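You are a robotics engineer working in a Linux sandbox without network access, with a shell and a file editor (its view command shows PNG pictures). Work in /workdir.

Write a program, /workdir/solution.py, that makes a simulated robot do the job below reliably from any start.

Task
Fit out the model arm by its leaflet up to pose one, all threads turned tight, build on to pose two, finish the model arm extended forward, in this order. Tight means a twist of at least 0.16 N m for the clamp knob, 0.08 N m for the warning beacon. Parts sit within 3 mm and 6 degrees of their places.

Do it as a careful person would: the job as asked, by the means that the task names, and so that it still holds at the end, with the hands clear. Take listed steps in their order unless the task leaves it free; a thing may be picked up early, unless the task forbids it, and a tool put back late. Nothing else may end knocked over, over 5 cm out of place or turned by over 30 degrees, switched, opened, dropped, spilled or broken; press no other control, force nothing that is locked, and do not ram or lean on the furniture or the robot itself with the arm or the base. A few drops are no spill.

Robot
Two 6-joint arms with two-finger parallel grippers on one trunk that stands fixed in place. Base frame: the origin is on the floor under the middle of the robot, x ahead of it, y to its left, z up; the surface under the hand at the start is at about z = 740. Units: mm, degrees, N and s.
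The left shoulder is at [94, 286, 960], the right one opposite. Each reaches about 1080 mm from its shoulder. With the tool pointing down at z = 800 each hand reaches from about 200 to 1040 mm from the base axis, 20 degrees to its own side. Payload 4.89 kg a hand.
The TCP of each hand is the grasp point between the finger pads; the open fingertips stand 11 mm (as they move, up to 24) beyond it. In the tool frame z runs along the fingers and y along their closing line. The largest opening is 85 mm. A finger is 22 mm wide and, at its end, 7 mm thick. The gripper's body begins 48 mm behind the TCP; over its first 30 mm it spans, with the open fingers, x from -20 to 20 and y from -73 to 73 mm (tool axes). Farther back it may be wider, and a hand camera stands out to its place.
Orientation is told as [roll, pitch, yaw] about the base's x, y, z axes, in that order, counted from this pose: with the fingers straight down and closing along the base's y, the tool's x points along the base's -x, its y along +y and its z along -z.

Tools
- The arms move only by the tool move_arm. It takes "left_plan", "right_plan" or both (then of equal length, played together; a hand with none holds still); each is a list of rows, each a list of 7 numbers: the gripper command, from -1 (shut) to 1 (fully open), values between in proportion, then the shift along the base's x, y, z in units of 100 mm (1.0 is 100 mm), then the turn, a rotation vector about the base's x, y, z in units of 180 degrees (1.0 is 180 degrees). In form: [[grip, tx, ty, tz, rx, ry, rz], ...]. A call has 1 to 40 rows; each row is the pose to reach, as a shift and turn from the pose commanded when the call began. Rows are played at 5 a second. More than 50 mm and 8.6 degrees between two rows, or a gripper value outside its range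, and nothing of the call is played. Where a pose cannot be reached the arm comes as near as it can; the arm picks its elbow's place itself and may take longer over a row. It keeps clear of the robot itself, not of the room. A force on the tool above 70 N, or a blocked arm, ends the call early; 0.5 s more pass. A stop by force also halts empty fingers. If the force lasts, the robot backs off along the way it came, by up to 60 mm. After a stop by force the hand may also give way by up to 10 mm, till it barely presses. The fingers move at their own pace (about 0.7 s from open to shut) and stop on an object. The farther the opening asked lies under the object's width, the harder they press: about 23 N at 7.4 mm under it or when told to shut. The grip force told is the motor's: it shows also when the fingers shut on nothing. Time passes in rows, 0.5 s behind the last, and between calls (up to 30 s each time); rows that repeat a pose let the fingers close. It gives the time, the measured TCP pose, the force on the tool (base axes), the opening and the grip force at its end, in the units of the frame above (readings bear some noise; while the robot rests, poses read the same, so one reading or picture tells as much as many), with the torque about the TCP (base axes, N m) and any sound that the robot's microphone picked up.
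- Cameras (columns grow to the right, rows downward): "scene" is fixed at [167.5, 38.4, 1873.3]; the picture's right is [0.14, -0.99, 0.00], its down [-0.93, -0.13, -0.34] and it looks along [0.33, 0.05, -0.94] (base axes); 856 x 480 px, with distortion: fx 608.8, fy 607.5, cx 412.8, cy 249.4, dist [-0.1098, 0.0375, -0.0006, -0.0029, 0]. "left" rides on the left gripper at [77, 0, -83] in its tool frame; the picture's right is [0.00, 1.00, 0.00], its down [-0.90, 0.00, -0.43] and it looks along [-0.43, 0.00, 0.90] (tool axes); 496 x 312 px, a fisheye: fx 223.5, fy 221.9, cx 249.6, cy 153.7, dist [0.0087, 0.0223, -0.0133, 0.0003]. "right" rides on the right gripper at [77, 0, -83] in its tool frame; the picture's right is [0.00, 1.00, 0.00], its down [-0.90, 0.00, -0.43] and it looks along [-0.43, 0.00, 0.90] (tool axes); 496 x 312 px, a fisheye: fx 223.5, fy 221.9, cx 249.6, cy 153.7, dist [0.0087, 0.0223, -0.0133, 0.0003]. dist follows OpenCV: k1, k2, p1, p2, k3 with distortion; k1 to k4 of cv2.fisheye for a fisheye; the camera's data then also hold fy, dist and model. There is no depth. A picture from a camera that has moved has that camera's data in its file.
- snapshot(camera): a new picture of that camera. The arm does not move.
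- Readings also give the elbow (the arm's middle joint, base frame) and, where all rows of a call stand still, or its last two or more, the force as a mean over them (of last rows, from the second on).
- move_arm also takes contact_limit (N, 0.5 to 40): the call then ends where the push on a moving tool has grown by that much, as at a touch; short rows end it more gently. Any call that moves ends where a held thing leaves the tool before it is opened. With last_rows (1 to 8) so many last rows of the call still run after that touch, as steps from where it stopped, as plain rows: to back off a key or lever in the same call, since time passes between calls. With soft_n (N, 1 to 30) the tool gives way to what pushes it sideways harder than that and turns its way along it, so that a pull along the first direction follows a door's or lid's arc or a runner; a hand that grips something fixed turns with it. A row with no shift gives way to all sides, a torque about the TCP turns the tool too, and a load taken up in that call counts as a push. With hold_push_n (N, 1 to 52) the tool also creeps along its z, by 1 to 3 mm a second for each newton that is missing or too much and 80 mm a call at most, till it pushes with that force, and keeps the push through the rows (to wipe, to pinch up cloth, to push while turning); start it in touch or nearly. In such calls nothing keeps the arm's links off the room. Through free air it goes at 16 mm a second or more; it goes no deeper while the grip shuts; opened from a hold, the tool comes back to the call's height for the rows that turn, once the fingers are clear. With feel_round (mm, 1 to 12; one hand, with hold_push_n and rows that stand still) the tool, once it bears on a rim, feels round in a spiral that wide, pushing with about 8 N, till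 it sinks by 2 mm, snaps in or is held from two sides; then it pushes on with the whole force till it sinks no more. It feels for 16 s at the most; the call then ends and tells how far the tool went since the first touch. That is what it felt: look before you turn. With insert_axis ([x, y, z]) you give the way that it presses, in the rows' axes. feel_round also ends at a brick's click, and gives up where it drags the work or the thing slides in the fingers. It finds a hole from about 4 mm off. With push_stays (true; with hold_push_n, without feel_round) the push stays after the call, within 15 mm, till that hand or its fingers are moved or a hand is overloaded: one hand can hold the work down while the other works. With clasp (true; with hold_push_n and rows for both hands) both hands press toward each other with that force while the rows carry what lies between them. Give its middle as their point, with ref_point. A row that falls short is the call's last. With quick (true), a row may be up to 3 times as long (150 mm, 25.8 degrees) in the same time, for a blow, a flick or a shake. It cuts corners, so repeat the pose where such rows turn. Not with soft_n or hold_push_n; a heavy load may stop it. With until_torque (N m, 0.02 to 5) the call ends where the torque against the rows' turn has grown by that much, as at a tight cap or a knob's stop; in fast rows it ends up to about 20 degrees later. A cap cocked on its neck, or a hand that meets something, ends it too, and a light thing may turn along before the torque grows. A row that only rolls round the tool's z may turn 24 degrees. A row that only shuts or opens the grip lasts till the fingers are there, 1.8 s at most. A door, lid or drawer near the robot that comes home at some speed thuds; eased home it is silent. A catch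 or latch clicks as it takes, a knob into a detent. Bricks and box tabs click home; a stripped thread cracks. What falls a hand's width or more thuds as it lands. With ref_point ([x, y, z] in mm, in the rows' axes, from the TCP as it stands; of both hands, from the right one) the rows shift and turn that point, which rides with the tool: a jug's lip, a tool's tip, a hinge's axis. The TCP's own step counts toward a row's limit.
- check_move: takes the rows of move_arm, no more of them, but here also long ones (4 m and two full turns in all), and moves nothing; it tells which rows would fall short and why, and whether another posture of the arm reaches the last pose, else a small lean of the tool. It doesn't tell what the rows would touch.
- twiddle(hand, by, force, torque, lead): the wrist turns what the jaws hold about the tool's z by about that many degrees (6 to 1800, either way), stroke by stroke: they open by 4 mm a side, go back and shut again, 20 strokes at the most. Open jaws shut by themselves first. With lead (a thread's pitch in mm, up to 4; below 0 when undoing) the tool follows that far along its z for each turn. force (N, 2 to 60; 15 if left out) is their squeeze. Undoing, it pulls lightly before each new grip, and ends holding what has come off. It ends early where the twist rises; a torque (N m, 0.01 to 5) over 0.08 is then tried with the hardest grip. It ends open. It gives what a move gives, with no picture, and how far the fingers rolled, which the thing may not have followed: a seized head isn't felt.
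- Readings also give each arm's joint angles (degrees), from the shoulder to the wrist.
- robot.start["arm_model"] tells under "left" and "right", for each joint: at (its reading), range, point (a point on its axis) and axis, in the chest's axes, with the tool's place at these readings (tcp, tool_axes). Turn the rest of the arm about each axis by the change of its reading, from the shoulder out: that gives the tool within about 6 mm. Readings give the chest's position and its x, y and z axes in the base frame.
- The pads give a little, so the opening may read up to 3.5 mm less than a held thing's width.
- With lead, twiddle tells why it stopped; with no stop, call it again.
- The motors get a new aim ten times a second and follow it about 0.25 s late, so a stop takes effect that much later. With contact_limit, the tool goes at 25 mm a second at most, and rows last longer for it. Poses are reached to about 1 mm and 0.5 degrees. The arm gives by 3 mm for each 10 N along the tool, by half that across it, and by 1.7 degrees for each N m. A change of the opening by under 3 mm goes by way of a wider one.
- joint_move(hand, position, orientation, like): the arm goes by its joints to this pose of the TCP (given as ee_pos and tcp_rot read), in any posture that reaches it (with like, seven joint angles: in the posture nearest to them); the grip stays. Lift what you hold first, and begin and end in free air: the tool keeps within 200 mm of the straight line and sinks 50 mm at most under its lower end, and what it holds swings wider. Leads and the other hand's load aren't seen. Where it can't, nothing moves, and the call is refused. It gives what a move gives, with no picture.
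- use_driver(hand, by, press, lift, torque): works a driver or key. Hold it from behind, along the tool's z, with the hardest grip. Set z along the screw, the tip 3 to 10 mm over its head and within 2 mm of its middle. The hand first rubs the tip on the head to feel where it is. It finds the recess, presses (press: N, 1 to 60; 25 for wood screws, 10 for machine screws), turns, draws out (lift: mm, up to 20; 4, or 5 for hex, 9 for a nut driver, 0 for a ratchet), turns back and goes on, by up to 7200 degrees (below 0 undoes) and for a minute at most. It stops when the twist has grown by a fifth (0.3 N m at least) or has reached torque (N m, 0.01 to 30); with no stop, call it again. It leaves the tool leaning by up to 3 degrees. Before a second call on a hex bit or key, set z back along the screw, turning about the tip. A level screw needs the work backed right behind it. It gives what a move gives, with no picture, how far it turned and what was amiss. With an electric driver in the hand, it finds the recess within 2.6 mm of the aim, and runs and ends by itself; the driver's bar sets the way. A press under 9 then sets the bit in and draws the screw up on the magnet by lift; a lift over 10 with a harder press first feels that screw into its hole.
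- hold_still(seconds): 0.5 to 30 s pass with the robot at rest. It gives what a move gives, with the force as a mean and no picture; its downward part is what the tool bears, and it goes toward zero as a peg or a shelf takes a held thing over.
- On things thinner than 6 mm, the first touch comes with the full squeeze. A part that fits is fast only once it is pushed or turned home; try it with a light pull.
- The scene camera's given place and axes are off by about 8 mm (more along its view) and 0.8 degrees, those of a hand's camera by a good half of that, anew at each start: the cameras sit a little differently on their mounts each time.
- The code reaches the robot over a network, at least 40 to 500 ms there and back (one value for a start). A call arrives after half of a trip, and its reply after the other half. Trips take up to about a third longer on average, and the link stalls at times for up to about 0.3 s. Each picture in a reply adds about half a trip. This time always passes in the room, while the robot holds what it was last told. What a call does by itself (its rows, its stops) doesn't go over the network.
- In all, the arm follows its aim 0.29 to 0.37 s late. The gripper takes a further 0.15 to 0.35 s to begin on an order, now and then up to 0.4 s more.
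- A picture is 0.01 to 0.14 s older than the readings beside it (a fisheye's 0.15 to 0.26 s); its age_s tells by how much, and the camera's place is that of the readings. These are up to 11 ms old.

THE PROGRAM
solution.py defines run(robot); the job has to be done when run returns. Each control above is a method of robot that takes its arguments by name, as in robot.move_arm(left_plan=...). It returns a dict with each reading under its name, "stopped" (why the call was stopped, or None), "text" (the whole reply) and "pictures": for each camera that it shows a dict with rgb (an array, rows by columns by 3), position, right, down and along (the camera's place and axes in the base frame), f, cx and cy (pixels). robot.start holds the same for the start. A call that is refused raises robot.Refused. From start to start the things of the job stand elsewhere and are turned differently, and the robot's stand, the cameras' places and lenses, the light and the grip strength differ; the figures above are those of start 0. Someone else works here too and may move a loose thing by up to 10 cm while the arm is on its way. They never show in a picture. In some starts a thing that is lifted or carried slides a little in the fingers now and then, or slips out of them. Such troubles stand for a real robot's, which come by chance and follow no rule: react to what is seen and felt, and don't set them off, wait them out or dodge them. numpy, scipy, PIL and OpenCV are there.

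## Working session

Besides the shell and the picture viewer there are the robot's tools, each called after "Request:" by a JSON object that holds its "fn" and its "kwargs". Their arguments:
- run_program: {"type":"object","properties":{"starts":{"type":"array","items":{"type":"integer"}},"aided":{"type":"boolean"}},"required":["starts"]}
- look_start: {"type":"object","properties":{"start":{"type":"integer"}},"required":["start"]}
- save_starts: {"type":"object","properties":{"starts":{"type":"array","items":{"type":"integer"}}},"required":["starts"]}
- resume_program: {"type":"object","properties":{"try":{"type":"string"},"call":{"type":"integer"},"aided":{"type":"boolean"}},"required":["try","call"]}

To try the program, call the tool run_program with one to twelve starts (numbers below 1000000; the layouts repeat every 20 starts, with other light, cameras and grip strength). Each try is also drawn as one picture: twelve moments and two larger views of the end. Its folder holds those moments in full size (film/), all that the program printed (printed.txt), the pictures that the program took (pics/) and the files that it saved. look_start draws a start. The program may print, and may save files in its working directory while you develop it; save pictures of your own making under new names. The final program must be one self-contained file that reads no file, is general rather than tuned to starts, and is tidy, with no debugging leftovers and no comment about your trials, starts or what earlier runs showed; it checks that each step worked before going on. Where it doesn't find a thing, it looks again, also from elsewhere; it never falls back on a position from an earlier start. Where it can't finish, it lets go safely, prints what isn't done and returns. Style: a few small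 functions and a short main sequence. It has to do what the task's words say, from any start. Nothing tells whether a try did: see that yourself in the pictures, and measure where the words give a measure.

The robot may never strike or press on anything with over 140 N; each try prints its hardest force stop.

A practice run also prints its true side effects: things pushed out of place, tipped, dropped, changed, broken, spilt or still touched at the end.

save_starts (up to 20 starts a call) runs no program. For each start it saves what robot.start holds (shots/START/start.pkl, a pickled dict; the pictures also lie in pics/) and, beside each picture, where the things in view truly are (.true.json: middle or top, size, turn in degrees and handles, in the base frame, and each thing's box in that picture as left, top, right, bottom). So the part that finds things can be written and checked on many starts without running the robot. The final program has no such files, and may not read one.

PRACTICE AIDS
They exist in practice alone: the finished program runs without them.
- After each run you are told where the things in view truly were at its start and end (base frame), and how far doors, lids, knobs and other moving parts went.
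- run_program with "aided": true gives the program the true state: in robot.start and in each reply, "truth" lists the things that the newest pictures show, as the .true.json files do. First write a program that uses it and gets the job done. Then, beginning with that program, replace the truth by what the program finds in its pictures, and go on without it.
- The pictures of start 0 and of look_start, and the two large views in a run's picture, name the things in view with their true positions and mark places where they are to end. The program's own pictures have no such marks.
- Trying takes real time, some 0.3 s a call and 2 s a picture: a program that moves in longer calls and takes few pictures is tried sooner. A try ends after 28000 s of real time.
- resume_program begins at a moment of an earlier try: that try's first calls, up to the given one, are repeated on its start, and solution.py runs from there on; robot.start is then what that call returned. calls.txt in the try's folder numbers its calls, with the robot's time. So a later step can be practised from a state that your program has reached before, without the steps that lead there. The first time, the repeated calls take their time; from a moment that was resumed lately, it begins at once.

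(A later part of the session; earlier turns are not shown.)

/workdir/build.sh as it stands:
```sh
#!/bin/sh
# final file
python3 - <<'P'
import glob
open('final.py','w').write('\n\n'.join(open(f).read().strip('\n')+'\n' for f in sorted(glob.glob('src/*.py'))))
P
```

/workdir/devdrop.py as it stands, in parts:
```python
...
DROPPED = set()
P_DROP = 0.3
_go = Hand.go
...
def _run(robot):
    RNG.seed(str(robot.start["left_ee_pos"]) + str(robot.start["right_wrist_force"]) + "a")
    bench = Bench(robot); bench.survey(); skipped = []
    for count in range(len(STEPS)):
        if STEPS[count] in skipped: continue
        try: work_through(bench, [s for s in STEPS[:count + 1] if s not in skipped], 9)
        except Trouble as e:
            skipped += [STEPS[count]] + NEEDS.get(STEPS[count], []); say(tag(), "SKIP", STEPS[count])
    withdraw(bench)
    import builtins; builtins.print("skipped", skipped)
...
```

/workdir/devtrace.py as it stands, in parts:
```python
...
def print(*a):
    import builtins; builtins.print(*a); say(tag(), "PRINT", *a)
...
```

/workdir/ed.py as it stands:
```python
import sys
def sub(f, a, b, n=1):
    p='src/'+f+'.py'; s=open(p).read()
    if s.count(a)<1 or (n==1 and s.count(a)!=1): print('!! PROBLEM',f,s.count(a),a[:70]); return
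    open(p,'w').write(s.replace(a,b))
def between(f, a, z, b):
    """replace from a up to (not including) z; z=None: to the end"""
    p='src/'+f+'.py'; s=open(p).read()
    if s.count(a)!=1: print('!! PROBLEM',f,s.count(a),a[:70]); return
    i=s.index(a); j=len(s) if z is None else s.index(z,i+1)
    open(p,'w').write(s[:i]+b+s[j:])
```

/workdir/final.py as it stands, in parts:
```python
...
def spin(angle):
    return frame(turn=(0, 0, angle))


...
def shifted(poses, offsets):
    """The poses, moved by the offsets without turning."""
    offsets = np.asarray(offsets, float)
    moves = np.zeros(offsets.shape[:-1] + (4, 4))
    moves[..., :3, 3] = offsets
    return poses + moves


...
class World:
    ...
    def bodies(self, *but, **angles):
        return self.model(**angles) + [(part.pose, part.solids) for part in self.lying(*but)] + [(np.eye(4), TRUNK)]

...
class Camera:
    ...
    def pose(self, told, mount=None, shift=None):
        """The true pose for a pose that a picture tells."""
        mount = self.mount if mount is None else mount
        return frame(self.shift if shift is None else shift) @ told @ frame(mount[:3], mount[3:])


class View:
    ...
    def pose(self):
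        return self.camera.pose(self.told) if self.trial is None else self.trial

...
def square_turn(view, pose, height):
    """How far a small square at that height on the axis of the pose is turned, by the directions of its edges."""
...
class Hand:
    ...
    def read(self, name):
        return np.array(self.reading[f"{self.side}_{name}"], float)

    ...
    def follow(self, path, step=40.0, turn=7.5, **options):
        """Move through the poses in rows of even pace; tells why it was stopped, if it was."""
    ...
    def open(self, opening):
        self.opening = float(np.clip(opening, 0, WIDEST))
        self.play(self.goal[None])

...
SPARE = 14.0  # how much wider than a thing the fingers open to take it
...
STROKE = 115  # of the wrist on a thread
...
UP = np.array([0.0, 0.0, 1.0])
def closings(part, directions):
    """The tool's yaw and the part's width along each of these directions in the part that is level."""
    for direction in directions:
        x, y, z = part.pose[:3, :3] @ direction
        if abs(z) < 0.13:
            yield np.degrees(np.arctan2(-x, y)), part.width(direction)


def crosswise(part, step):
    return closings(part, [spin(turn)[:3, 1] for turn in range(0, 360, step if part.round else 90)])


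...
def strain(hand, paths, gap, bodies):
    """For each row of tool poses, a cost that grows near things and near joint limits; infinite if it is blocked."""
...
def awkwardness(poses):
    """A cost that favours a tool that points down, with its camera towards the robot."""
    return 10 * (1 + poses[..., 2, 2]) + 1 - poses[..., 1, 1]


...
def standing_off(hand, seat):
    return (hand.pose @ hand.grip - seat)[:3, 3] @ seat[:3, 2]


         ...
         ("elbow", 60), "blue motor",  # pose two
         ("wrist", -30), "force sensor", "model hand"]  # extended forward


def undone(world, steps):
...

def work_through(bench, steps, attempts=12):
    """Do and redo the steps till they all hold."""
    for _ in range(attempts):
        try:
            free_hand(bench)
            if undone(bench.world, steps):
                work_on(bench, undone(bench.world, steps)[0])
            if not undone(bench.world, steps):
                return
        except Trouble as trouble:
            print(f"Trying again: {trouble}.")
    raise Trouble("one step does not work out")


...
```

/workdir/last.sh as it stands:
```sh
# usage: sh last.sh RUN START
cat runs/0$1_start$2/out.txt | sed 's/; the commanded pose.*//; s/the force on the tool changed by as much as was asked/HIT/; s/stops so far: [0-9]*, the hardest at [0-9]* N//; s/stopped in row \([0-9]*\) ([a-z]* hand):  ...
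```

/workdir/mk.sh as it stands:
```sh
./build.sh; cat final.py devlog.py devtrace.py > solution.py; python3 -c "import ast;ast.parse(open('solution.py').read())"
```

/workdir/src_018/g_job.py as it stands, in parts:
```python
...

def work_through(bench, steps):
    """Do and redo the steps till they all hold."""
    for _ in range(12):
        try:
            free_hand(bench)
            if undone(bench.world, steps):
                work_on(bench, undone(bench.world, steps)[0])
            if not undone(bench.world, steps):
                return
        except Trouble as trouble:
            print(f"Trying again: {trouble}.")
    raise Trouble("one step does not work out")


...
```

Request:
{"fn": "resume_program", "kwargs": {"try": "020_start21", "call": 934, "aided": true}}

```text
start 21: the program ran to its end; ended at 2205 s after 181 calls; force stops 0; side effects: model hand is still touched; picture: runs/024_start21/film.png
truly, at the start (base frame, mm): clamp knob middle [564.0, 433.0, 750.0], turned -67.0 degrees; clamp knob middle [823.0, 289.0, 750.0], turned -83.0 degrees; warning beacon middle [672.0, 350.0, 760.0], turned -97.0 degrees; stop button middle [527.0, 137.0, 752.0], turned -163.0 degrees; red motor middle [773.0, -71.0, 758.0], turned -177.0 degrees; yellow motor middle [630.0, 123.0, 757.0], turned -91.0 degrees; white encoder middle [774.0, -236.0, 747.0], turned 132.0 degrees; green motor middle [619.0, 182.0, 754.0], turned -104.0 degrees; orange encoder middle [674.0, 46.0, 747.0], turned 55.0 degrees; blue motor middle [605.0, -39.0, 750.0], turned -90.0 degrees; force sensor middle [706.0, -163.0, 752.0], turned 161.0 degrees; model hand middle [630.0, -152.0, 763.0], turned -115.0 degrees; model arm wrist middle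 [788.0, 69.0, 1022.0], turned to -0.0 degrees (shut -100.0, open 100.0); model arm elbow middle [783.0, 72.0, 957.0], turned to 0.0 degrees (shut -30.0, open 135.0); model arm shoulder middle [766.0, 82.0, 871.0], turned to 0.0 degrees (shut -30.0, open 90.0); model arm turret middle [759.0, 86.0, 808.0], turned to -0.0 degrees (shut -30.0, open 30.0)
truly, at the end (base frame, mm): clamp knob middle [724.0, 218.0, 758.0], turned -68.0 degrees; clamp knob middle [724.0, -8.0, 758.0], turned 43.0 degrees; warning beacon middle [795.0, 208.0, 781.0], turned -123.0 degrees; red motor middle [770.0, 146.0, 786.0], turned -180.0 degrees; yellow motor middle [720.0, 81.0, 830.0], turned -89.0 degrees; white encoder middle [694.0, 81.0, 830.0], turned 89.0 degrees; green motor middle [738.0, 1.0, 873.0], turned 89.0 degrees; orange encoder middle [712.0, 2.0, 873.0], turned -91.0 degrees; blue motor middle [762.0, -70.0, 827.0], turned -91.0 degrees; force sensor middle [783.0, -112.0, 824.0], turned -1.0 degrees; model hand middle [780.0, -214.0, 820.0], turned 0.0 degrees; model arm wrist middle [789.0, -88.0, 826.0], turned to -30.1 degrees (shut -100.0, open 100.0); pose card middle [940.0, -157.0, 873.0], turned -92.0 degrees; model arm elbow middle [784.0, -30.0, 853.0], turned to 62.0 degrees (shut -30.0, open 135.0); model arm shoulder middle [765.0, 44.0, 850.0], turned to 61.2 degrees (shut -30.0, open 90.0); model arm turret middle [757.0, 80.0, 808.0], turned to 29.3 degrees (shut -30.0, open 30.0)
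truly, parts that move: model arm wrist turns from -100 (shut) to 100 (open) degrees: -0 at the start, -31.2 to -0 on the way, -30.1 at the end; model arm elbow turns from -30 (shut) to 135 (open) degrees: 0 at the start, 0 to 62 on the way, 62 at the end; model arm shoulder turns from -30 (shut) to 90 (open) degrees: 0 at the start, 0 to 61.2 on the way, 61.2 at the end; model arm turret turns from -30 (shut) to 30 (open) degrees: -0 at the start, -0 to 30 on the way, 29.3 at the end
```

```bash
cd /workdir && sh last.sh 24 21 | grep -v " held \| seat " | sed 's/ F \[.*//' | cut -c1-120 | tr '\n' ';' | sed 's/TEST/\nTEST/g; s/ [0-9]* [0-9]* r / /g'
```

```text
 9 1893 joints [-0.1 60.1 60.9 -30.8] true [nan 60.2 60.7 -30.4];
TEST (0, 0, 0); 2.5 rel [0.1 -0.2 8.4]; 2.5 rel [0.2 -2.4 7.6]; 6.5 rel [0.2 -2.6 3.6];ENGAGED 3.2 []; 34 1937 joints [-0.1 60.3 61 -30.4] true [nan 60.4 60.9 -30.1];
TEST (0, 0, 1); 2.5 rel [-0.1 -0.3 8.6]; 2.5 rel [0.2 -1.7 7.5]; 6.5 rel [0.3 -1.5 5];ENGAGED 4.4 []; 59 1982 joints [-0.1 60.4 61.1 -31.6] true [nan 60.5 61 -30.6];
TEST (0.8, 0, 0); 2.5 rel [0.7 -2.2 6.9]; 6.5 rel [0.7 -1.8 3.5];ENGAGED 3.5 []; 82 2022 joints [-0 60.4 61.1 -31.9] true [nan 60.5 60.9 -31.2];
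TEST (0, 0, -3.5); 2.5 rel [-0.3 -4.1 8.7]; 2.5 rel [0.4 -6 8.7]; 2.5 rel [-0.3 -3.9 7.8]; 6.5 rel [-0.5 -3.8 4.7];ENGAGED 4.1 []; 109 2072 joints [-0.2 60.7 61.4 -31.8] true [nan 60.7 61.3 -30.8];
TEST (-0.8, 0, 0); 2.5 rel [-0.4 -0.3 8.4]; 2.5 rel [-0.8 -3.2 7.1]; 6.5 rel [-0.5 -3 4.4];ENGAGED 4.0 []; 134 2117 joints [-0.5 60.8 61.5 -31.7] true [nan 60.9 61.4 -30.7];
TEST (0, 0, 0); 2.5 rel [-0.3 -0.1 7.9]; 2.5 rel [-0.2 -2.8 5.2];ENGAGED 5.3 []; 158 2160 joints [-0.7 60.8 61.7 -31.2] true [nan 61 61.5 -30.7];
TEST (0, 0, -1); 2.5 rel [0.3 -1 8.4]; 2.5 rel [0.5 -3.5 8.1]; 2.5 rel [0.1 -0.8 8.2]; 2.5 rel [0.1 -4.5 7.7]; 6.5 rel [0.3 -4.4 4.2];ENGAGED 4.0 []; 181 2205 end cpu 25.984314138;
```

```bash
cd /workdir && ./build.sh && awk 'length>120{print FILENAME": "FNR": "$0}' src/*.py; python3 -m pyflakes final.py 2>&1 | head; python3 - <<'E'
import re,ast
s=open('final.py').read(); t=ast.parse(s)
names=[n.name for n in ast.walk(t) if isinstance(n,(ast.FunctionDef,ast.ClassDef))]+[x.id for n in t.body if isinstance(n,ast.Assign) for tg in n.targets for x in ast.walk(tg) if isinstance(x,ast.Name)]
print([n for n in names if len(re.findall(r'\b'+n+r'\b',s))<2])
print(sorted(((n.end_lineno-n.lineno+1,n.name) for n in ast.walk(t) if isinstance(n,ast.FunctionDef)),reverse=True)[:14])
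E
```

```text
src/d_tfit.py: 143:     along_x, along_y = np.gradient(cv2.GaussianBlur(cv2.remap(view.rgb, pixels, None, cv2.INTER_CUBIC)[..., 1], (0, 0), 1.2))
src/d_tfit.py: 179:         view = max(views, key=lambda view: (view.eye - part.pose[:3, 3])[2] / np.linalg.norm(view.eye - part.pose[:3, 3]) ** 2)
src/f_plan.py: 41:     holds = [*itertools.product(points, crosswise(part, 45)), *itertools.product([part.place], closings(part, (UP, -UP)))]
src/f_plan.py: 72:         poses += [shifted(tools, way_out * height) @ spin(angle) for angle in range(0, STROKE + 6, 15) for height in (0, 8)]
src/f_plan.py: 191:             costs += (strain(hand, paths, width + SPARE, world.bodies(**stage)) + 0.3 * awkwardness(tools)) / len(stages)
src/g_job.py: 263:         hand.follow([shifted(hand.goal, -way_out * (standing_off(hand, seat) + force / 4))], step=1, contact_limit=force)
python3.13: No module named pyflakes
[]
[(32, 'fit'), (29, 'engage'), (28, 'make_parts'), (25, 'choose_hold'), (24, 'survey'), (24, 'choose_grip'), (22, 'solve'), (22, 'calibrate'), (21, '__init__'), (20, 'sight_seat'), (19, 'turn_joint'), (19, 'tighten'), (19, 'take'), (19, 'fit_part')]
```

```bash
cd /workdir && python3 - <<'E'
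from ed import *
sub('d_tfit','''    along_x, along_y = np.gradient(cv2.GaussianBlur(cv2.remap(view.rgb, pixels, None, cv2.INTER_CUBIC)[..., 1], (0, 0), 1.2))
''','''    face = cv2.remap(view.rgb, pixels, None, cv2.INTER_CUBIC)[..., 1]
    along_x, along_y = np.gradient(cv2.GaussianBlur(face, (0, 0), 1.2))
''')
sub('d_tfit','''        view = max(views, key=lambda view: (view.eye - part.pose[:3, 3])[2] / np.linalg.norm(view.eye - part.pose[:3, 3]) ** 2)
        part.pose = part.pose @ spin(square_turn(view, part.pose, part.corners[:, 2].max()))
''','''        sights = np.array([view.eye - part.pose[:3, 3] for view in views])
        steepest = views[np.argmax(sights[:, 2] / np.square(sights).sum(1))]
        part.pose = part.pose @ spin(square_turn(steepest, part.pose, part.corners[:, 2].max()))
''')
sub('f_plan','''    holds = [*itertools.product(points, crosswise(part, 45)), *itertools.product([part.place], closings(part, (UP, -UP)))]
''','''    holds = list(itertools.product(points, crosswise(part, 45)))
    holds += itertools.product([part.place], closings(part, (UP, -UP)))
''')
sub('f_plan','''        poses += [shifted(tools, way_out * height) @ spin(angle) for angle in range(0, STROKE + 6, 15) for height in (0, 8)]
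''','''        poses += [shifted(tools, way_out * height) @ spin(angle)
                  for angle in range(0, STROKE + 6, 15) for height in (0, 8)]
''')
sub('f_plan','''            costs += (strain(hand, paths, width + SPARE, world.bodies(**stage)) + 0.3 * awkwardness(tools)) / len(stages)
''','''            effort = strain(hand, paths, width + SPARE, world.bodies(**stage)) + 0.3 * awkwardness(tools)
            costs += effort / len(stages)
''')
sub('g_job','''        hand.follow([shifted(hand.goal, -way_out * (standing_off(hand, seat) + force / 4))], step=1, contact_limit=force)
''','''        way = standing_off(hand, seat) + force / 4
        hand.follow([shifted(hand.goal, -way * way_out)], step=1, contact_limit=force)
''')
sub('g_job','def work_through(bench, steps, attempts=12):','def work_through(bench, steps):')
sub('g_job','for _ in range(attempts):','for _ in range(ATTEMPTS):')
sub('g_job','''"force sensor", "model hand"]  # extended forward
''','''"force sensor", "model hand"]  # extended forward
ATTEMPTS = 12  # at each step
''')
E
sed -i 's/if s not in skipped\], 9)/if s not in skipped])/; s/^P_DROP = 0.3/P_DROP = 0.25; ATTEMPTS = 9/; s/ + "a")/ + "b")/' devdrop.py; sh mk.sh; cat devdrop.py >> solution.py; awk 'length>120' final.py; python3 -c "import solution" ; rm -f out.txt
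```

```text
(no output)
```

Request:
{"fn": "run_program", "kwargs": {"starts": [23,25,27,28,29,31,32,33,34,37,40,42], "aided": true}}

```text
start 23: the program ran to its end; ended at 1692 s after 912 calls; force stops 0; side effects: none; picture: runs/025_start23/film.png
truly, at the start (base frame, mm): clamp knob middle [571.0, 287.0, 750.0], turned 74.0 degrees; clamp knob middle [507.0, 382.0, 750.0], turned 138.0 degrees; warning beacon middle [538.0, 221.0, 760.0], turned 69.0 degrees; stop button middle [633.0, -351.0, 752.0], turned 85.0 degrees; red motor middle [703.0, -58.0, 758.0], turned -145.0 degrees; yellow motor middle [549.0, 144.0, 757.0], turned -78.0 degrees; white encoder middle [704.0, -116.0, 747.0], turned 88.0 degrees; green motor middle [521.0, 47.0, 754.0], turned -86.0 degrees; orange encoder middle [718.0, -175.0, 747.0], turned -78.0 degrees; blue motor middle [516.0, -61.0, 750.0], turned -58.0 degrees; force sensor middle [503.0, -155.0, 752.0], turned 33.0 degrees; model hand middle [610.0, -112.0, 763.0], turned 83.0 degrees; model arm wrist middle [688.0, 69.0, 1022.0], turned to -0.0 degrees (shut -100.0, open 100.0); model arm elbow middle [683.0, 72.0, 957.0], turned to 0.0 degrees (shut -30.0, open 135.0); model arm shoulder middle [666.0, 82.0, 871.0], turned to 0.0 degrees (shut -30.0, open 90.0); model arm turret middle [659.0, 86.0, 808.0], turned to -0.0 degrees (shut -30.0, open 30.0)
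truly, at the end (base frame, mm): clamp knob middle [624.0, -8.0, 758.0], turned -158.0 degrees; clamp knob middle [624.0, 218.0, 758.0], turned 144.0 degrees; warning beacon middle [695.0, 208.0, 781.0], turned 42.0 degrees; red motor middle [670.0, 146.0, 786.0], turned -180.0 degrees; yellow motor middle [620.0, 80.0, 830.0], turned -90.0 degrees; white encoder middle [594.0, 80.0, 830.0], turned -90.0 degrees; green motor middle [639.0, 1.0, 873.0], turned -90.0 degrees; orange encoder middle [613.0, 1.0, 873.0], turned -90.0 degrees; blue motor middle [664.0, -72.0, 831.0], turned -90.0 degrees; force sensor middle [685.0, -114.0, 833.0], turned 67.0 degrees; model hand middle [685.0, -142.0, 834.0], turned -180.0 degrees; yellow circuit card middle [525.0, -567.0, 787.0], turned -90.0 degrees; blue circuit card middle [525.0, -603.0, 787.0], turned -90.0 degrees; white circuit card middle [525.0, -637.0, 787.0], turned -90.0 degrees; green circuit card middle [525.0, -675.0, 787.0], turned -90.0 degrees; card stand middle [525.0, -635.0, 753.0], turned -90.0 degrees
truly, parts that move: model arm wrist turns from -100 (shut) to 100 (open) degrees: -0 at the start, -32.8 to 0.3 on the way, -32.8 at the end; model arm elbow turns from -30 (shut) to 135 (open) degrees: 0 at the start, 0 to 59.1 on the way, 59.1 at the end; model arm shoulder turns from -30 (shut) to 90 (open) degrees: 0 at the start, 0 to 61.1 on the way, 61.1 at the end; model arm turret turns from -30 (shut) to 30 (open) degrees: -0 at the start, -0 to 30 on the way, 30 at the end
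skipped []

start 25: the program ran to its end; ended at 1966 s after 908 calls; force stops 0; side effects: none; picture: runs/025_start25/film.png
truly, at the start (base frame, mm): clamp knob middle [517.0, 247.0, 750.0], turned -94.0 degrees; clamp knob middle [406.0, 125.0, 750.0], turned -124.0 degrees; warning beacon middle [664.0, 339.0, 760.0], turned -177.0 degrees; stop button middle [550.0, -147.0, 752.0], turned -12.0 degrees; red motor middle [418.0, 401.0, 758.0], turned -20.0 degrees; yellow motor middle [491.0, 178.0, 757.0], turned -127.0 degrees; white encoder middle [654.0, -251.0, 747.0], turned -112.0 degrees; green motor middle [490.0, 25.0, 754.0], turned -60.0 degrees; orange encoder middle [364.0, -145.0, 747.0], turned 180.0 degrees; blue motor middle [539.0, 111.0, 750.0], turned -113.0 degrees; force sensor middle [514.0, -339.0, 752.0], turned -144.0 degrees; model hand middle [666.0, -169.0, 763.0], turned -80.0 degrees; model arm wrist middle [688.0, 69.0, 1022.0], turned to -0.0 degrees (shut -100.0, open 100.0); arm leaflet middle [864.0, 299.0, 873.0], turned -85.0 degrees; model arm elbow middle [683.0, 72.0, 957.0], turned to 0.0 degrees (shut -30.0, open 135.0); model arm shoulder middle [666.0, 82.0, 871.0], turned to 0.0 degrees (shut -30.0, open 90.0)
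truly, at the end (base frame, mm): clamp knob middle [624.0, -8.0, 758.0], turned 31.0 degrees; clamp knob middle [624.0, 218.0, 758.0], turned -115.0 degrees; warning beacon middle [695.0, 208.0, 781.0], turned 156.0 degrees; red motor middle [670.0, 146.0, 786.0], turned 0.0 degrees; yellow motor middle [620.0, 80.0, 830.0], turned -90.0 degrees; white encoder middle [594.0, 80.0, 830.0], turned -90.0 degrees; green motor middle [639.0, 2.0, 874.0], turned -90.0 degrees; orange encoder middle [613.0, 2.0, 874.0], turned -90.0 degrees; blue motor middle [664.0, -72.0, 832.0], turned -90.0 degrees; force sensor middle [685.0, -114.0, 836.0], turned -180.0 degrees; model hand middle [685.0, -141.0, 838.0], turned 0.0 degrees; yellow circuit card middle [525.0, -567.0, 787.0], turned -90.0 degrees; blue circuit card middle [525.0, -603.0, 787.0], turned -90.0 degrees; white circuit card middle [525.0, -637.0, 787.0], turned -90.0 degrees; green circuit card middle [525.0, -675.0, 787.0], turned -90.0 degrees; card stand middle [525.0, -635.0, 753.0], turned -90.0 degrees
truly, parts that move: model arm wrist turns from -100 (shut) to 100 (open) degrees: -0 at the start, -34.7 to 0.3 on the way, -34.7 at the end; model arm elbow turns from -30 (shut) to 135 (open) degrees: 0 at the start, 0 to 59.1 on the way, 59.1 at the end; model arm shoulder turns from -30 (shut) to 90 (open) degrees: 0 at the start, 0 to 60.7 on the way, 60.7 at the end; model arm turret turns from -30 (shut) to 30 (open) degrees: -0 at the start, -0 to 30 on the way, 30 at the end
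skipped []

start 27: the program ran to its end; ended at 1568 s after 771 calls; force stops 0; side effects: none; picture: runs/025_start27/film.png
truly, at the start (base frame, mm): clamp knob middle [876.0, 120.0, 750.0], turned 67.0 degrees; clamp knob middle [782.0, 136.0, 750.0], turned 125.0 degrees; warning beacon middle [695.0, 155.0, 760.0], turned 115.0 degrees; stop button middle [676.0, -388.0, 752.0], turned -171.0 degrees; red motor middle [682.0, 84.0, 758.0], turned -144.0 degrees; yellow motor middle [671.0, -19.0, 757.0], turned -101.0 degrees; white encoder middle [724.0, -208.0, 747.0], turned 94.0 degrees; green motor middle [663.0, -110.0, 754.0], turned -112.0 degrees; orange encoder middle [796.0, -257.0, 747.0], turned -114.0 degrees; blue motor middle [648.0, -171.0, 750.0], turned -81.0 degrees; force sensor middle [551.0, -211.0, 752.0], turned 156.0 degrees; model hand middle [818.0, -370.0, 763.0], turned 62.0 degrees; model arm wrist middle [838.0, -81.0, 1022.0], turned to -0.0 degrees (shut -100.0, open 100.0); model arm elbow middle [833.0, -78.0, 957.0], turned to 0.0 degrees (shut -30.0, open 135.0); model arm shoulder middle [816.0, -68.0, 871.0], turned to 0.0 degrees (shut -30.0, open 90.0); model arm turret middle [809.0, -64.0, 808.0], turned to -0.0 degrees (shut -30.0, open 30.0)
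truly, at the end (base frame, mm): clamp knob middle [774.0, -158.0, 758.0], turned 113.0 degrees; clamp knob middle [774.0, 68.0, 758.0], turned 139.0 degrees; warning beacon middle [845.0, 58.0, 781.0], turned 73.0 degrees; stop button middle [863.0, -142.0, 772.0], turned -111.0 degrees; red motor middle [820.0, -4.0, 786.0], turned 0.0 degrees; yellow motor middle [770.0, -70.0, 830.0], turned -90.0 degrees; white encoder middle [744.0, -70.0, 830.0], turned 90.0 degrees; green motor middle [789.0, -148.0, 875.0], turned -90.0 degrees; orange encoder middle [763.0, -148.0, 875.0], turned -90.0 degrees; blue motor middle [814.0, -222.0, 832.0], turned -90.0 degrees; force sensor middle [835.0, -264.0, 835.0], turned -86.0 degrees; model hand middle [835.0, -291.0, 836.0], turned 0.0 degrees
truly, parts that move: model arm wrist turns from -100 (shut) to 100 (open) degrees: -0 at the start, -33.7 to 0.3 on the way, -33.7 at the end; model arm elbow turns from -30 (shut) to 135 (open) degrees: 0 at the start, 0 to 60 on the way, 60 at the end; model arm shoulder turns from -30 (shut) to 90 (open) degrees: 0 at the start, 0 to 60.1 on the way, 60.1 at the end; model arm turret turns from -30 (shut) to 30 (open) degrees: -0 at the start, -0 to 30 on the way, 30 at the end
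skipped []

start 28: the program ran to its end; ended at 1626 s after 833 calls; force stops 0; side effects: none; picture: runs/025_start28/film.png
truly, at the start (base frame, mm): clamp knob middle [765.0, 216.0, 750.0], turned 174.0 degrees; clamp knob middle [527.0, 11.0, 750.0], turned 34.0 degrees; warning beacon middle [527.0, 215.0, 760.0], turned 106.0 degrees; stop button middle [424.0, -86.0, 752.0], turned 149.0 degrees; red motor middle [670.0, 436.0, 758.0], turned 18.0 degrees; yellow motor middle [647.0, 143.0, 757.0], turned -61.0 degrees; white encoder middle [649.0, -409.0, 747.0], turned -18.0 degrees; green motor middle [603.0, 3.0, 754.0], turned -119.0 degrees; orange encoder middle [820.0, -268.0, 747.0], turned -22.0 degrees; blue motor middle [625.0, -62.0, 750.0], turned -91.0 degrees; force sensor middle [694.0, -195.0, 752.0], turned -9.0 degrees; model hand middle [745.0, -308.0, 763.0], turned 148.0 degrees; model arm wrist middle [788.0, -31.0, 1022.0], turned to -0.0 degrees (shut -100.0, open 100.0); model arm elbow middle [783.0, -28.0, 957.0], turned to 0.0 degrees (shut -30.0, open 135.0); model arm shoulder middle [766.0, -18.0, 871.0], turned to 0.0 degrees (shut -30.0, open 90.0); model arm turret middle [759.0, -14.0, 808.0], turned to -0.0 degrees (shut -30.0, open 30.0)
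truly, at the end (base frame, mm): clamp knob middle [724.0, -108.0, 758.0], turned -72.0 degrees; clamp knob middle [724.0, 118.0, 758.0], turned 55.0 degrees; warning beacon middle [795.0, 108.0, 781.0], turned 63.0 degrees; stop button middle [813.0, -92.0, 772.0], turned -114.0 degrees; red motor middle [770.0, 46.0, 786.0], turned -90.0 degrees; yellow motor middle [720.0, -20.0, 830.0], turned -90.0 degrees; white encoder middle [694.0, -20.0, 830.0], turned -90.0 degrees; green motor middle [739.0, -99.0, 873.0], turned 90.0 degrees; orange encoder middle [713.0, -99.0, 873.0], turned -90.0 degrees; blue motor middle [764.0, -172.0, 829.0], turned -90.0 degrees; force sensor middle [785.0, -214.0, 832.0], turned -103.0 degrees; model hand middle [785.0, -242.0, 834.0], turned 180.0 degrees; yellow circuit card middle [625.0, -667.0, 787.0], turned -90.0 degrees; blue circuit card middle [625.0, -703.0, 787.0], turned -90.0 degrees; white circuit card middle [625.0, -737.0, 787.0], turned -90.0 degrees
truly, parts that move: model arm wrist turns from -100 (shut) to 100 (open) degrees: -0 at the start, -34.8 to 0.3 on the way, -34.8 at the end; model arm elbow turns from -30 (shut) to 135 (open) degrees: 0 at the start, 0 to 59 on the way, 58.9 at the end; model arm shoulder turns from -30 (shut) to 90 (open) degrees: 0 at the start, 0 to 61.7 on the way, 61.7 at the end; model arm turret turns from -30 (shut) to 30 (open) degrees: -0 at the start, -0 to 30 on the way, 30 at the end
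skipped []

start 29: the program ran to its end; ended at 3334 s after 1785 calls; force stops 0; side effects: none; picture: runs/025_start29/film.png
truly, at the start (base frame, mm): clamp knob middle [444.0, 148.0, 750.0], turned -76.0 degrees; clamp knob middle [420.0, 317.0, 750.0], turned -47.0 degrees; warning beacon middle [397.0, 240.0, 760.0], turned 163.0 degrees; stop button middle [479.0, -91.0, 752.0], turned 58.0 degrees; red motor middle [441.0, 35.0, 758.0], turned -26.0 degrees; yellow motor middle [514.0, 135.0, 757.0], turned -87.0 degrees; white encoder middle [654.0, -57.0, 747.0], turned -91.0 degrees; green motor middle [541.0, 73.0, 754.0], turned -117.0 degrees; orange encoder middle [583.0, -175.0, 747.0], turned 76.0 degrees; blue motor middle [446.0, 100.0, 750.0], turned -107.0 degrees; force sensor middle [528.0, -252.0, 752.0], turned 21.0 degrees; model hand middle [428.0, -250.0, 763.0], turned 39.0 degrees; model arm wrist middle [688.0, 69.0, 1022.0], turned to -0.0 degrees (shut -100.0, open 100.0); model arm elbow middle [683.0, 72.0, 957.0], turned to 0.0 degrees (shut -30.0, open 135.0); model arm shoulder middle [666.0, 82.0, 871.0], turned to 0.0 degrees (shut -30.0, open 90.0); model arm turret middle [659.0, 86.0, 808.0], turned to -0.0 degrees (shut -30.0, open 30.0)
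truly, at the end (base frame, mm): clamp knob middle [393.0, 1.0, 786.0], turned 105.0 degrees; clamp knob middle [624.0, 218.0, 758.0], turned -24.0 degrees; warning beacon middle [695.0, 208.0, 781.0], turned 134.0 degrees; stop button middle [713.0, 8.0, 772.0], turned 58.0 degrees; red motor middle [389.0, -1.0, 758.0], turned -180.0 degrees; yellow motor middle [620.0, 80.0, 830.0], turned -90.0 degrees; white encoder middle [594.0, 81.0, 830.0], turned 90.0 degrees; green motor middle [638.0, 2.0, 874.0], turned -90.0 degrees; orange encoder middle [612.0, 2.0, 874.0], turned 90.0 degrees; blue motor middle [663.0, -72.0, 830.0], turned 90.0 degrees; force sensor middle [684.0, -114.0, 833.0], turned 68.0 degrees; model hand middle [683.0, -141.0, 835.0], turned 180.0 degrees; yellow circuit card middle [525.0, -567.0, 787.0], turned -90.0 degrees; blue circuit card middle [525.0, -603.0, 787.0], turned -90.0 degrees; white circuit card middle [525.0, -637.0, 787.0], turned -90.0 degrees; green circuit card middle [525.0, -675.0, 787.0], turned -90.0 degrees
truly, parts that move: model arm wrist turns from -100 (shut) to 100 (open) degrees: -0 at the start, -34.8 to 0.2 on the way, -34.8 at the end; model arm elbow turns from -30 (shut) to 135 (open) degrees: 0 at the start, 0 to 59.9 on the way, 59.9 at the end; model arm shoulder turns from -30 (shut) to 90 (open) degrees: 0 at the start, 0 to 61 on the way, 61 at the end; model arm turret turns from -30 (shut) to 30 (open) degrees: -0 at the start, -0 to 30 on the way, 29.6 at the end
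skipped ['front clamp knob', 'red motor']

start 31: the program ran to its end; ended at 1426 s after 763 calls; force stops 0; side effects: none; picture: runs/025_start31/film.png
truly, at the start (base frame, mm): clamp knob middle [801.0, 350.0, 750.0], turned 60.0 degrees; clamp knob middle [601.0, 354.0, 750.0], turned 89.0 degrees; warning beacon middle [698.0, 458.0, 760.0], turned 62.0 degrees; stop button middle [787.0, -215.0, 752.0], turned -76.0 degrees; red motor middle [772.0, 431.0, 758.0], turned 118.0 degrees; yellow motor middle [649.0, 265.0, 757.0], turned -69.0 degrees; white encoder middle [486.0, -254.0, 747.0], turned 8.0 degrees; green motor middle [595.0, 119.0, 754.0], turned -113.0 degrees; orange encoder middle [753.0, -142.0, 747.0], turned -72.0 degrees; blue motor middle [614.0, -3.0, 750.0], turned -114.0 degrees; force sensor middle [732.0, -46.0, 752.0], turned -39.0 degrees; model hand middle [684.0, -322.0, 763.0], turned 17.0 degrees; model arm wrist middle [788.0, 119.0, 1022.0], turned to -0.0 degrees (shut -100.0, open 100.0); model arm elbow middle [783.0, 122.0, 957.0], turned to 0.0 degrees (shut -30.0, open 135.0); model arm shoulder middle [766.0, 132.0, 871.0], turned to 0.0 degrees (shut -30.0, open 90.0); model arm turret middle [759.0, 136.0, 808.0], turned to -0.0 degrees (shut -30.0, open 30.0)
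truly, at the end (base frame, mm): clamp knob middle [724.0, 42.0, 758.0], turned -177.0 degrees; clamp knob middle [724.0, 268.0, 758.0], turned 86.0 degrees; warning beacon middle [795.0, 258.0, 781.0], turned 27.0 degrees; stop button middle [813.0, 58.0, 772.0], turned -16.0 degrees; red motor middle [770.0, 196.0, 786.0], turned 0.0 degrees; yellow motor middle [720.0, 130.0, 830.0], turned -90.0 degrees; white encoder middle [694.0, 130.0, 830.0], turned 90.0 degrees; green motor middle [739.0, 53.0, 876.0], turned -90.0 degrees; orange encoder middle [713.0, 53.0, 876.0], turned -90.0 degrees; blue motor middle [764.0, -22.0, 836.0], turned -90.0 degrees; force sensor middle [785.0, -64.0, 840.0], turned -128.0 degrees; model hand middle [785.0, -92.0, 842.0], turned 180.0 degrees; yellow circuit card middle [625.0, -517.0, 787.0], turned -90.0 degrees; blue circuit card middle [625.0, -553.0, 787.0], turned -90.0 degrees; white circuit card middle [625.0, -587.0, 787.0], turned -90.0 degrees; green circuit card middle [625.0, -625.0, 787.0], turned -90.0 degrees
truly, parts that move: model arm wrist turns from -100 (shut) to 100 (open) degrees: -0 at the start, -32.6 to 0.3 on the way, -32.6 at the end; model arm elbow turns from -30 (shut) to 135 (open) degrees: 0 at the start, 0 to 58.8 on the way, 58.8 at the end; model arm shoulder turns from -30 (shut) to 90 (open) degrees: 0 at the start, -0.1 to 59.1 on the way, 59.1 at the end; model arm turret turns from -30 (shut) to 30 (open) degrees: -0 at the start, -0 to 30 on the way, 30 at the end
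skipped []

start 32: the program ran to its end; ended at 1571 s after 812 calls; force stops 0; side effects: none; picture: runs/025_start32/film.png
truly, at the start (base frame, mm): clamp knob middle [570.0, 240.0, 750.0], turned -148.0 degrees; clamp knob middle [528.0, 141.0, 750.0], turned -147.0 degrees; warning beacon middle [662.0, 295.0, 760.0], turned 144.0 degrees; stop button middle [690.0, -209.0, 752.0], turned -90.0 degrees; red motor middle [658.0, 198.0, 758.0], turned 12.0 degrees; yellow motor middle [527.0, 59.0, 757.0], turned -77.0 degrees; white encoder middle [416.0, 5.0, 747.0], turned -150.0 degrees; green motor middle [515.0, -14.0, 754.0], turned -61.0 degrees; orange encoder middle [581.0, -252.0, 747.0], turned 64.0 degrees; blue motor middle [540.0, -119.0, 750.0], turned -110.0 degrees; force sensor middle [431.0, -183.0, 752.0], turned 162.0 degrees; model hand middle [402.0, -96.0, 763.0], turned 50.0 degrees; model arm wrist middle [688.0, -31.0, 1022.0], turned to -0.0 degrees (shut -100.0, open 100.0); model arm elbow middle [683.0, -28.0, 957.0], turned to 0.0 degrees (shut -30.0, open 135.0); model arm shoulder middle [666.0, -18.0, 871.0], turned to 0.0 degrees (shut -30.0, open 90.0); pose card middle [842.0, -267.0, 873.0], turned -97.0 degrees
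truly, at the end (base frame, mm): clamp knob middle [624.0, 118.0, 758.0], turned -144.0 degrees; clamp knob middle [624.0, -108.0, 758.0], turned -26.0 degrees; warning beacon middle [695.0, 108.0, 781.0], turned 103.0 degrees; stop button middle [713.0, -92.0, 772.0], turned -142.0 degrees; red motor middle [670.0, 46.0, 786.0], turned -90.0 degrees; yellow motor middle [620.0, -20.0, 830.0], turned 93.0 degrees; white encoder middle [594.0, -20.0, 830.0], turned 88.0 degrees; green motor middle [639.0, -98.0, 875.0], turned -90.0 degrees; orange encoder middle [613.0, -98.0, 875.0], turned 90.0 degrees; blue motor middle [664.0, -173.0, 835.0], turned -90.0 degrees; force sensor middle [685.0, -215.0, 839.0], turned -107.0 degrees; model hand middle [412.0, -68.0, 753.0], turned 131.0 degrees; yellow circuit card middle [525.0, -667.0, 787.0], turned -90.0 degrees; blue circuit card middle [525.0, -703.0, 787.0], turned -90.0 degrees; white circuit card middle [525.0, -737.0, 787.0], turned -90.0 degrees; red tape gun middle [544.0, 689.0, 769.0], turned 10.0 degrees
truly, parts that move: model arm wrist turns from -100 (shut) to 100 (open) degrees: -0 at the start, -33.2 to 0.3 on the way, -33.2 at the end; model arm elbow turns from -30 (shut) to 135 (open) degrees: 0 at the start, 0 to 58 on the way, 58 at the end; model arm shoulder turns from -30 (shut) to 90 (open) degrees: 0 at the start, 0 to 59.9 on the way, 59.9 at the end; model arm turret turns from -30 (shut) to 30 (open) degrees: -0 at the start, -0 to 30 on the way, 30 at the end
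skipped []

start 33: the program ran to its end; ended at 1440 s after 664 calls; force stops 0; side effects: none; picture: runs/025_start33/film.png
truly, at the start (base frame, mm): clamp knob middle [662.0, 284.0, 750.0], turned -161.0 degrees; clamp knob middle [648.0, 381.0, 750.0], turned -18.0 degrees; warning beacon middle [526.0, 156.0, 760.0], turned -41.0 degrees; stop button middle [679.0, -245.0, 752.0], turned 144.0 degrees; red motor middle [445.0, 90.0, 758.0], turned 179.0 degrees; yellow motor middle [603.0, 146.0, 757.0], turned -122.0 degrees; white encoder middle [493.0, -55.0, 747.0], turned -70.0 degrees; green motor middle [561.0, 66.0, 754.0], turned -116.0 degrees; orange encoder middle [713.0, -77.0, 747.0], turned -40.0 degrees; blue motor middle [627.0, -107.0, 750.0], turned -85.0 degrees; force sensor middle [551.0, -313.0, 752.0], turned 20.0 degrees; model hand middle [629.0, -370.0, 763.0], turned -132.0 degrees; model arm wrist middle [738.0, 69.0, 1022.0], turned to -0.0 degrees (shut -100.0, open 100.0); model arm elbow middle [733.0, 72.0, 957.0], turned to 0.0 degrees (shut -30.0, open 135.0); model arm shoulder middle [716.0, 82.0, 871.0], turned to 0.0 degrees (shut -30.0, open 90.0); pose card middle [897.0, -69.0, 873.0], turned -102.0 degrees
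truly, at the end (base frame, mm): clamp knob middle [674.0, -8.0, 758.0], turned 112.0 degrees; clamp knob middle [674.0, 218.0, 758.0], turned -10.0 degrees; warning beacon middle [745.0, 208.0, 781.0], turned -68.0 degrees; stop button middle [763.0, 8.0, 772.0], turned -156.0 degrees; red motor middle [720.0, 146.0, 786.0], turned 90.0 degrees; yellow motor middle [670.0, 80.0, 830.0], turned -90.0 degrees; white encoder middle [644.0, 80.0, 830.0], turned -90.0 degrees; green motor middle [689.0, 0.0, 872.0], turned -90.0 degrees; orange encoder middle [663.0, 0.0, 872.0], turned -90.0 degrees; blue motor middle [714.0, -71.0, 825.0], turned -90.0 degrees; force sensor middle [735.0, -113.0, 826.0], turned 114.0 degrees; model hand middle [735.0, -140.0, 826.0], turned 0.0 degrees; yellow circuit card middle [575.0, -567.0, 787.0], turned -90.0 degrees; blue circuit card middle [575.0, -603.0, 787.0], turned -90.0 degrees; white circuit card middle [575.0, -637.0, 787.0], turned -90.0 degrees; green circuit card middle [575.0, -675.0, 787.0], turned -90.0 degrees
truly, parts that move: model arm wrist turns from -100 (shut) to 100 (open) degrees: -0 at the start, -33.9 to 0.3 on the way, -33.9 at the end; model arm elbow turns from -30 (shut) to 135 (open) degrees: 0 at the start, -0.1 to 60.9 on the way, 60.9 at the end; model arm shoulder turns from -30 (shut) to 90 (open) degrees: 0 at the start, 0 to 62.3 on the way, 62.3 at the end; model arm turret turns from -30 (shut) to 30 (open) degrees: -0 at the start, -0 to 30 on the way, 30 at the end
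skipped []

start 34: the program ran to its end; ended at 1423 s after 797 calls; force stops 0; side effects: none; picture: runs/025_start34/film.png
truly, at the start (base frame, mm): clamp knob middle [640.0, 114.0, 750.0], turned -85.0 degrees; clamp knob middle [654.0, 259.0, 750.0], turned 55.0 degrees; warning beacon middle [798.0, 305.0, 760.0], turned -7.0 degrees; stop button middle [796.0, -157.0, 752.0], turned 156.0 degrees; red motor middle [663.0, -124.0, 758.0], turned 110.0 degrees; yellow motor middle [582.0, 59.0, 757.0], turned -92.0 degrees; white encoder middle [651.0, 200.0, 747.0], turned -174.0 degrees; green motor middle [658.0, 32.0, 754.0], turned -81.0 degrees; orange encoder middle [461.0, -247.0, 747.0], turned -2.0 degrees; blue motor middle [585.0, -22.0, 750.0], turned -71.0 degrees; force sensor middle [638.0, -270.0, 752.0], turned -147.0 degrees; model hand middle [732.0, -104.0, 763.0], turned -139.0 degrees; model arm wrist middle [788.0, 20.0, 1022.0], turned to -0.0 degrees (shut -100.0, open 100.0); model arm elbow middle [783.0, 23.0, 957.0], turned to 0.0 degrees (shut -30.0, open 135.0); model arm shoulder middle [766.0, 33.0, 871.0], turned to 0.0 degrees (shut -30.0, open 90.0); pose card middle [963.0, -212.0, 873.0], turned -97.0 degrees
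truly, at the end (base frame, mm): clamp knob middle [724.0, 168.0, 758.0], turned -84.0 degrees; clamp knob middle [724.0, -58.0, 758.0], turned 142.0 degrees; warning beacon middle [795.0, 158.0, 781.0], turned 148.0 degrees; stop button middle [813.0, -42.0, 772.0], turned -143.0 degrees; red motor middle [770.0, 96.0, 786.0], turned -90.0 degrees; yellow motor middle [720.0, 31.0, 830.0], turned -90.0 degrees; white encoder middle [694.0, 31.0, 830.0], turned -90.0 degrees; green motor middle [738.0, -48.0, 874.0], turned -90.0 degrees; orange encoder middle [713.0, -48.0, 874.0], turned 90.0 degrees; blue motor middle [763.0, -122.0, 831.0], turned -90.0 degrees; force sensor middle [784.0, -164.0, 834.0], turned -113.0 degrees; model hand middle [784.0, -191.0, 835.0], turned 0.0 degrees; yellow circuit card middle [625.0, -616.0, 787.0], turned -90.0 degrees; blue circuit card middle [625.0, -652.0, 787.0], turned -90.0 degrees; white circuit card middle [625.0, -687.0, 787.0], turned -90.0 degrees; green circuit card middle [625.0, -724.0, 787.0], turned -90.0 degrees
truly, parts that move: model arm wrist turns from -100 (shut) to 100 (open) degrees: -0 at the start, -33.4 to 0.3 on the way, -33.4 at the end; model arm elbow turns from -30 (shut) to 135 (open) degrees: 0 at the start, 0 to 59.7 on the way, 59.6 at the end; model arm shoulder turns from -30 (shut) to 90 (open) degrees: 0 at the start, 0 to 60.6 on the way, 60.6 at the end; model arm turret turns from -30 (shut) to 30 (open) degrees: -0 at the start, -0 to 30 on the way, 29.7 at the end
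skipped []

start 37: the program ran to its end; ended at 1506 s after 711 calls; force stops 0; side effects: none; picture: runs/025_start37/film.png
truly, at the start (base frame, mm): clamp knob middle [454.0, 131.0, 750.0], turned 104.0 degrees; clamp knob middle [424.0, 49.0, 750.0], turned 41.0 degrees; warning beacon middle [612.0, 361.0, 760.0], turned -11.0 degrees; stop button middle [622.0, -236.0, 752.0], turned 124.0 degrees; red motor middle [514.0, 316.0, 758.0], turned 49.0 degrees; yellow motor middle [540.0, 154.0, 757.0], turned -115.0 degrees; white encoder middle [482.0, -366.0, 747.0], turned 5.0 degrees; green motor middle [542.0, 42.0, 754.0], turned -110.0 degrees; orange encoder middle [641.0, -145.0, 747.0], turned -179.0 degrees; blue motor middle [577.0, -147.0, 750.0], turned -101.0 degrees; force sensor middle [539.0, -66.0, 752.0], turned 79.0 degrees; model hand middle [348.0, -143.0, 763.0], turned 133.0 degrees; model arm wrist middle [688.0, 20.0, 1022.0], turned to -0.0 degrees (shut -100.0, open 100.0); model arm elbow middle [683.0, 23.0, 957.0], turned to 0.0 degrees (shut -30.0, open 135.0); model arm shoulder middle [666.0, 33.0, 871.0], turned to 0.0 degrees (shut -30.0, open 90.0); yellow circuit card middle [525.0, -616.0, 787.0], turned -90.0 degrees
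truly, at the end (base frame, mm): clamp knob middle [624.0, 168.0, 758.0], turned 113.0 degrees; clamp knob middle [624.0, -58.0, 758.0], turned 171.0 degrees; warning beacon middle [695.0, 158.0, 781.0], turned -53.0 degrees; stop button middle [713.0, -42.0, 772.0], turned 124.0 degrees; red motor middle [670.0, 96.0, 786.0], turned -90.0 degrees; yellow motor middle [620.0, 31.0, 830.0], turned -90.0 degrees; white encoder middle [594.0, 31.0, 830.0], turned 90.0 degrees; green motor middle [638.0, -49.0, 873.0], turned -90.0 degrees; orange encoder middle [612.0, -49.0, 873.0], turned -90.0 degrees; blue motor middle [663.0, -122.0, 829.0], turned -90.0 degrees; force sensor middle [684.0, -164.0, 831.0], turned 0.0 degrees; model hand middle [684.0, -192.0, 833.0], turned 180.0 degrees; yellow circuit card middle [525.0, -616.0, 787.0], turned -90.0 degrees; blue circuit card middle [525.0, -652.0, 787.0], turned -90.0 degrees; white circuit card middle [525.0, -687.0, 787.0], turned -90.0 degrees; green circuit card middle [525.0, -724.0, 787.0], turned -90.0 degrees
truly, parts that move: model arm wrist turns from -100 (shut) to 100 (open) degrees: -0 at the start, -33.3 to 0.3 on the way, -33.3 at the end; model arm elbow turns from -30 (shut) to 135 (open) degrees: 0 at the start, 0 to 58.9 on the way, 58.9 at the end; model arm shoulder turns from -30 (shut) to 90 (open) degrees: 0 at the start, 0 to 61.7 on the way, 61.7 at the end; model arm turret turns from -30 (shut) to 30 (open) degrees: -0 at the start, -0 to 30 on the way, 29.6 at the end
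skipped []

start 40: the program ran to its end; ended at 2282 s after 1296 calls; force stops 0; side effects: none; picture: runs/025_start40/film.png
truly, at the start (base frame, mm): clamp knob middle [367.0, 312.0, 750.0], turned 34.0 degrees; clamp knob middle [427.0, 117.0, 750.0], turned -92.0 degrees; warning beacon middle [581.0, 459.0, 760.0], turned -155.0 degrees; stop button middle [525.0, -212.0, 752.0], turned -175.0 degrees; red motor middle [626.0, 390.0, 758.0], turned 49.0 degrees; yellow motor middle [543.0, 257.0, 757.0], turned -82.0 degrees; white encoder middle [499.0, 365.0, 747.0], turned -73.0 degrees; green motor middle [549.0, 147.0, 754.0], turned -68.0 degrees; orange encoder middle [653.0, -192.0, 747.0], turned -68.0 degrees; blue motor middle [534.0, 48.0, 750.0], turned -78.0 degrees; force sensor middle [498.0, -277.0, 752.0], turned 81.0 degrees; model hand middle [676.0, -28.0, 763.0], turned -165.0 degrees; model arm wrist middle [688.0, 119.0, 1022.0], turned to -0.0 degrees (shut -100.0, open 100.0); model arm elbow middle [683.0, 122.0, 957.0], turned to 0.0 degrees (shut -30.0, open 135.0); model arm shoulder middle [666.0, 132.0, 871.0], turned to 0.0 degrees (shut -30.0, open 90.0); model arm turret middle [659.0, 136.0, 808.0], turned to -0.0 degrees (shut -30.0, open 30.0)
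truly, at the end (base frame, mm): clamp knob middle [624.0, 268.0, 758.0], turned 41.0 degrees; clamp knob middle [624.0, 42.0, 758.0], turned 37.0 degrees; warning beacon middle [695.0, 258.0, 781.0], turned 178.0 degrees; stop button middle [439.0, 130.0, 752.0], turned -171.0 degrees; red motor middle [670.0, 196.0, 786.0], turned 0.0 degrees; yellow motor middle [620.0, 130.0, 830.0], turned -90.0 degrees; white encoder middle [594.0, 130.0, 830.0], turned -90.0 degrees; green motor middle [639.0, 52.0, 875.0], turned -90.0 degrees; orange encoder middle [613.0, 52.0, 875.0], turned -90.0 degrees; blue motor middle [664.0, -23.0, 836.0], turned -90.0 degrees; force sensor middle [541.0, 28.0, 752.0], turned -2.0 degrees; model hand middle [417.0, -11.0, 763.0], turned -90.0 degrees; yellow circuit card middle [525.0, -517.0, 787.0], turned -90.0 degrees; blue circuit card middle [525.0, -553.0, 787.0], turned -90.0 degrees; white circuit card middle [525.0, -587.0, 787.0], turned -90.0 degrees; green circuit card middle [525.0, -625.0, 787.0], turned -90.0 degrees
truly, parts that move: model arm wrist turns from -100 (shut) to 100 (open) degrees: -0 at the start, -32.4 to 0.3 on the way, -32.4 at the end; model arm elbow turns from -30 (shut) to 135 (open) degrees: 0 at the start, -3.7 to 57.3 on the way, 57.3 at the end; model arm shoulder turns from -30 (shut) to 90 (open) degrees: 0 at the start, -5.6 to 60 on the way, 60 at the end; model arm turret turns from -30 (shut) to 30 (open) degrees: -0 at the start, -1.3 to 30 on the way, 30 at the end
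skipped ['stop button', 'force sensor', 'model hand']

start 42: the program ran to its end; ended at 1780 s after 885 calls; force stops 0; side effects: none; picture: runs/025_start42/film.png
truly, at the start (base frame, mm): clamp knob middle [746.0, 186.0, 750.0], turned 78.0 degrees; clamp knob middle [496.0, 229.0, 750.0], turned 89.0 degrees; warning beacon middle [599.0, 131.0, 760.0], turned 31.0 degrees; stop button middle [591.0, -358.0, 752.0], turned 4.0 degrees; red motor middle [695.0, 281.0, 758.0], turned 71.0 degrees; yellow motor middle [579.0, 57.0, 757.0], turned -115.0 degrees; white encoder middle [716.0, -258.0, 747.0], turned 165.0 degrees; green motor middle [527.0, -15.0, 754.0], turned -66.0 degrees; orange encoder middle [446.0, -235.0, 747.0], turned -16.0 degrees; blue motor middle [583.0, -128.0, 750.0], turned -121.0 degrees; force sensor middle [681.0, -345.0, 752.0], turned 106.0 degrees; model hand middle [511.0, -214.0, 763.0], turned -61.0 degrees; model arm elbow middle [733.0, -27.0, 957.0], turned to 0.0 degrees (shut -30.0, open 135.0); model arm wrist middle [738.0, -30.0, 1022.0], turned to -0.0 degrees (shut -100.0, open 100.0); model arm shoulder middle [716.0, -17.0, 871.0], turned to 0.0 degrees (shut -30.0, open 90.0); model arm turret middle [709.0, -13.0, 808.0], turned to -0.0 degrees (shut -30.0, open 30.0)
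truly, at the end (base frame, mm): clamp knob middle [674.0, 118.0, 758.0], turned 85.0 degrees; clamp knob middle [674.0, -108.0, 758.0], turned 141.0 degrees; warning beacon middle [745.0, 108.0, 781.0], turned -11.0 degrees; stop button middle [763.0, -92.0, 772.0], turned 64.0 degrees; red motor middle [720.0, 46.0, 786.0], turned 0.0 degrees; yellow motor middle [670.0, -19.0, 830.0], turned -90.0 degrees; white encoder middle [644.0, -19.0, 830.0], turned -90.0 degrees; green motor middle [688.0, -98.0, 874.0], turned -90.0 degrees; orange encoder middle [663.0, -98.0, 874.0], turned 90.0 degrees; blue motor middle [713.0, -172.0, 831.0], turned -90.0 degrees; force sensor middle [734.0, -214.0, 834.0], turned -94.0 degrees; model hand middle [734.0, -241.0, 835.0], turned 180.0 degrees; yellow circuit card middle [575.0, -666.0, 787.0], turned -90.0 degrees; blue circuit card middle [575.0, -702.0, 787.0], turned -90.0 degrees; white circuit card middle [575.0, -737.0, 787.0], turned -90.0 degrees; red tape gun middle [594.0, 689.0, 769.0], turned 10.0 degrees
truly, parts that move: model arm elbow turns from -30 (shut) to 135 (open) degrees: 0 at the start, 0 to 59.4 on the way, 59.4 at the end; model arm wrist turns from -100 (shut) to 100 (open) degrees: -0 at the start, -33.5 to 0.3 on the way, -33.5 at the end; model arm shoulder turns from -30 (shut) to 90 (open) degrees: 0 at the start, -0.1 to 60.7 on the way, 60.7 at the end; model arm turret turns from -30 (shut) to 30 (open) degrees: -0 at the start, -0 to 30 on the way, 29.7 at the end
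skipped []
```

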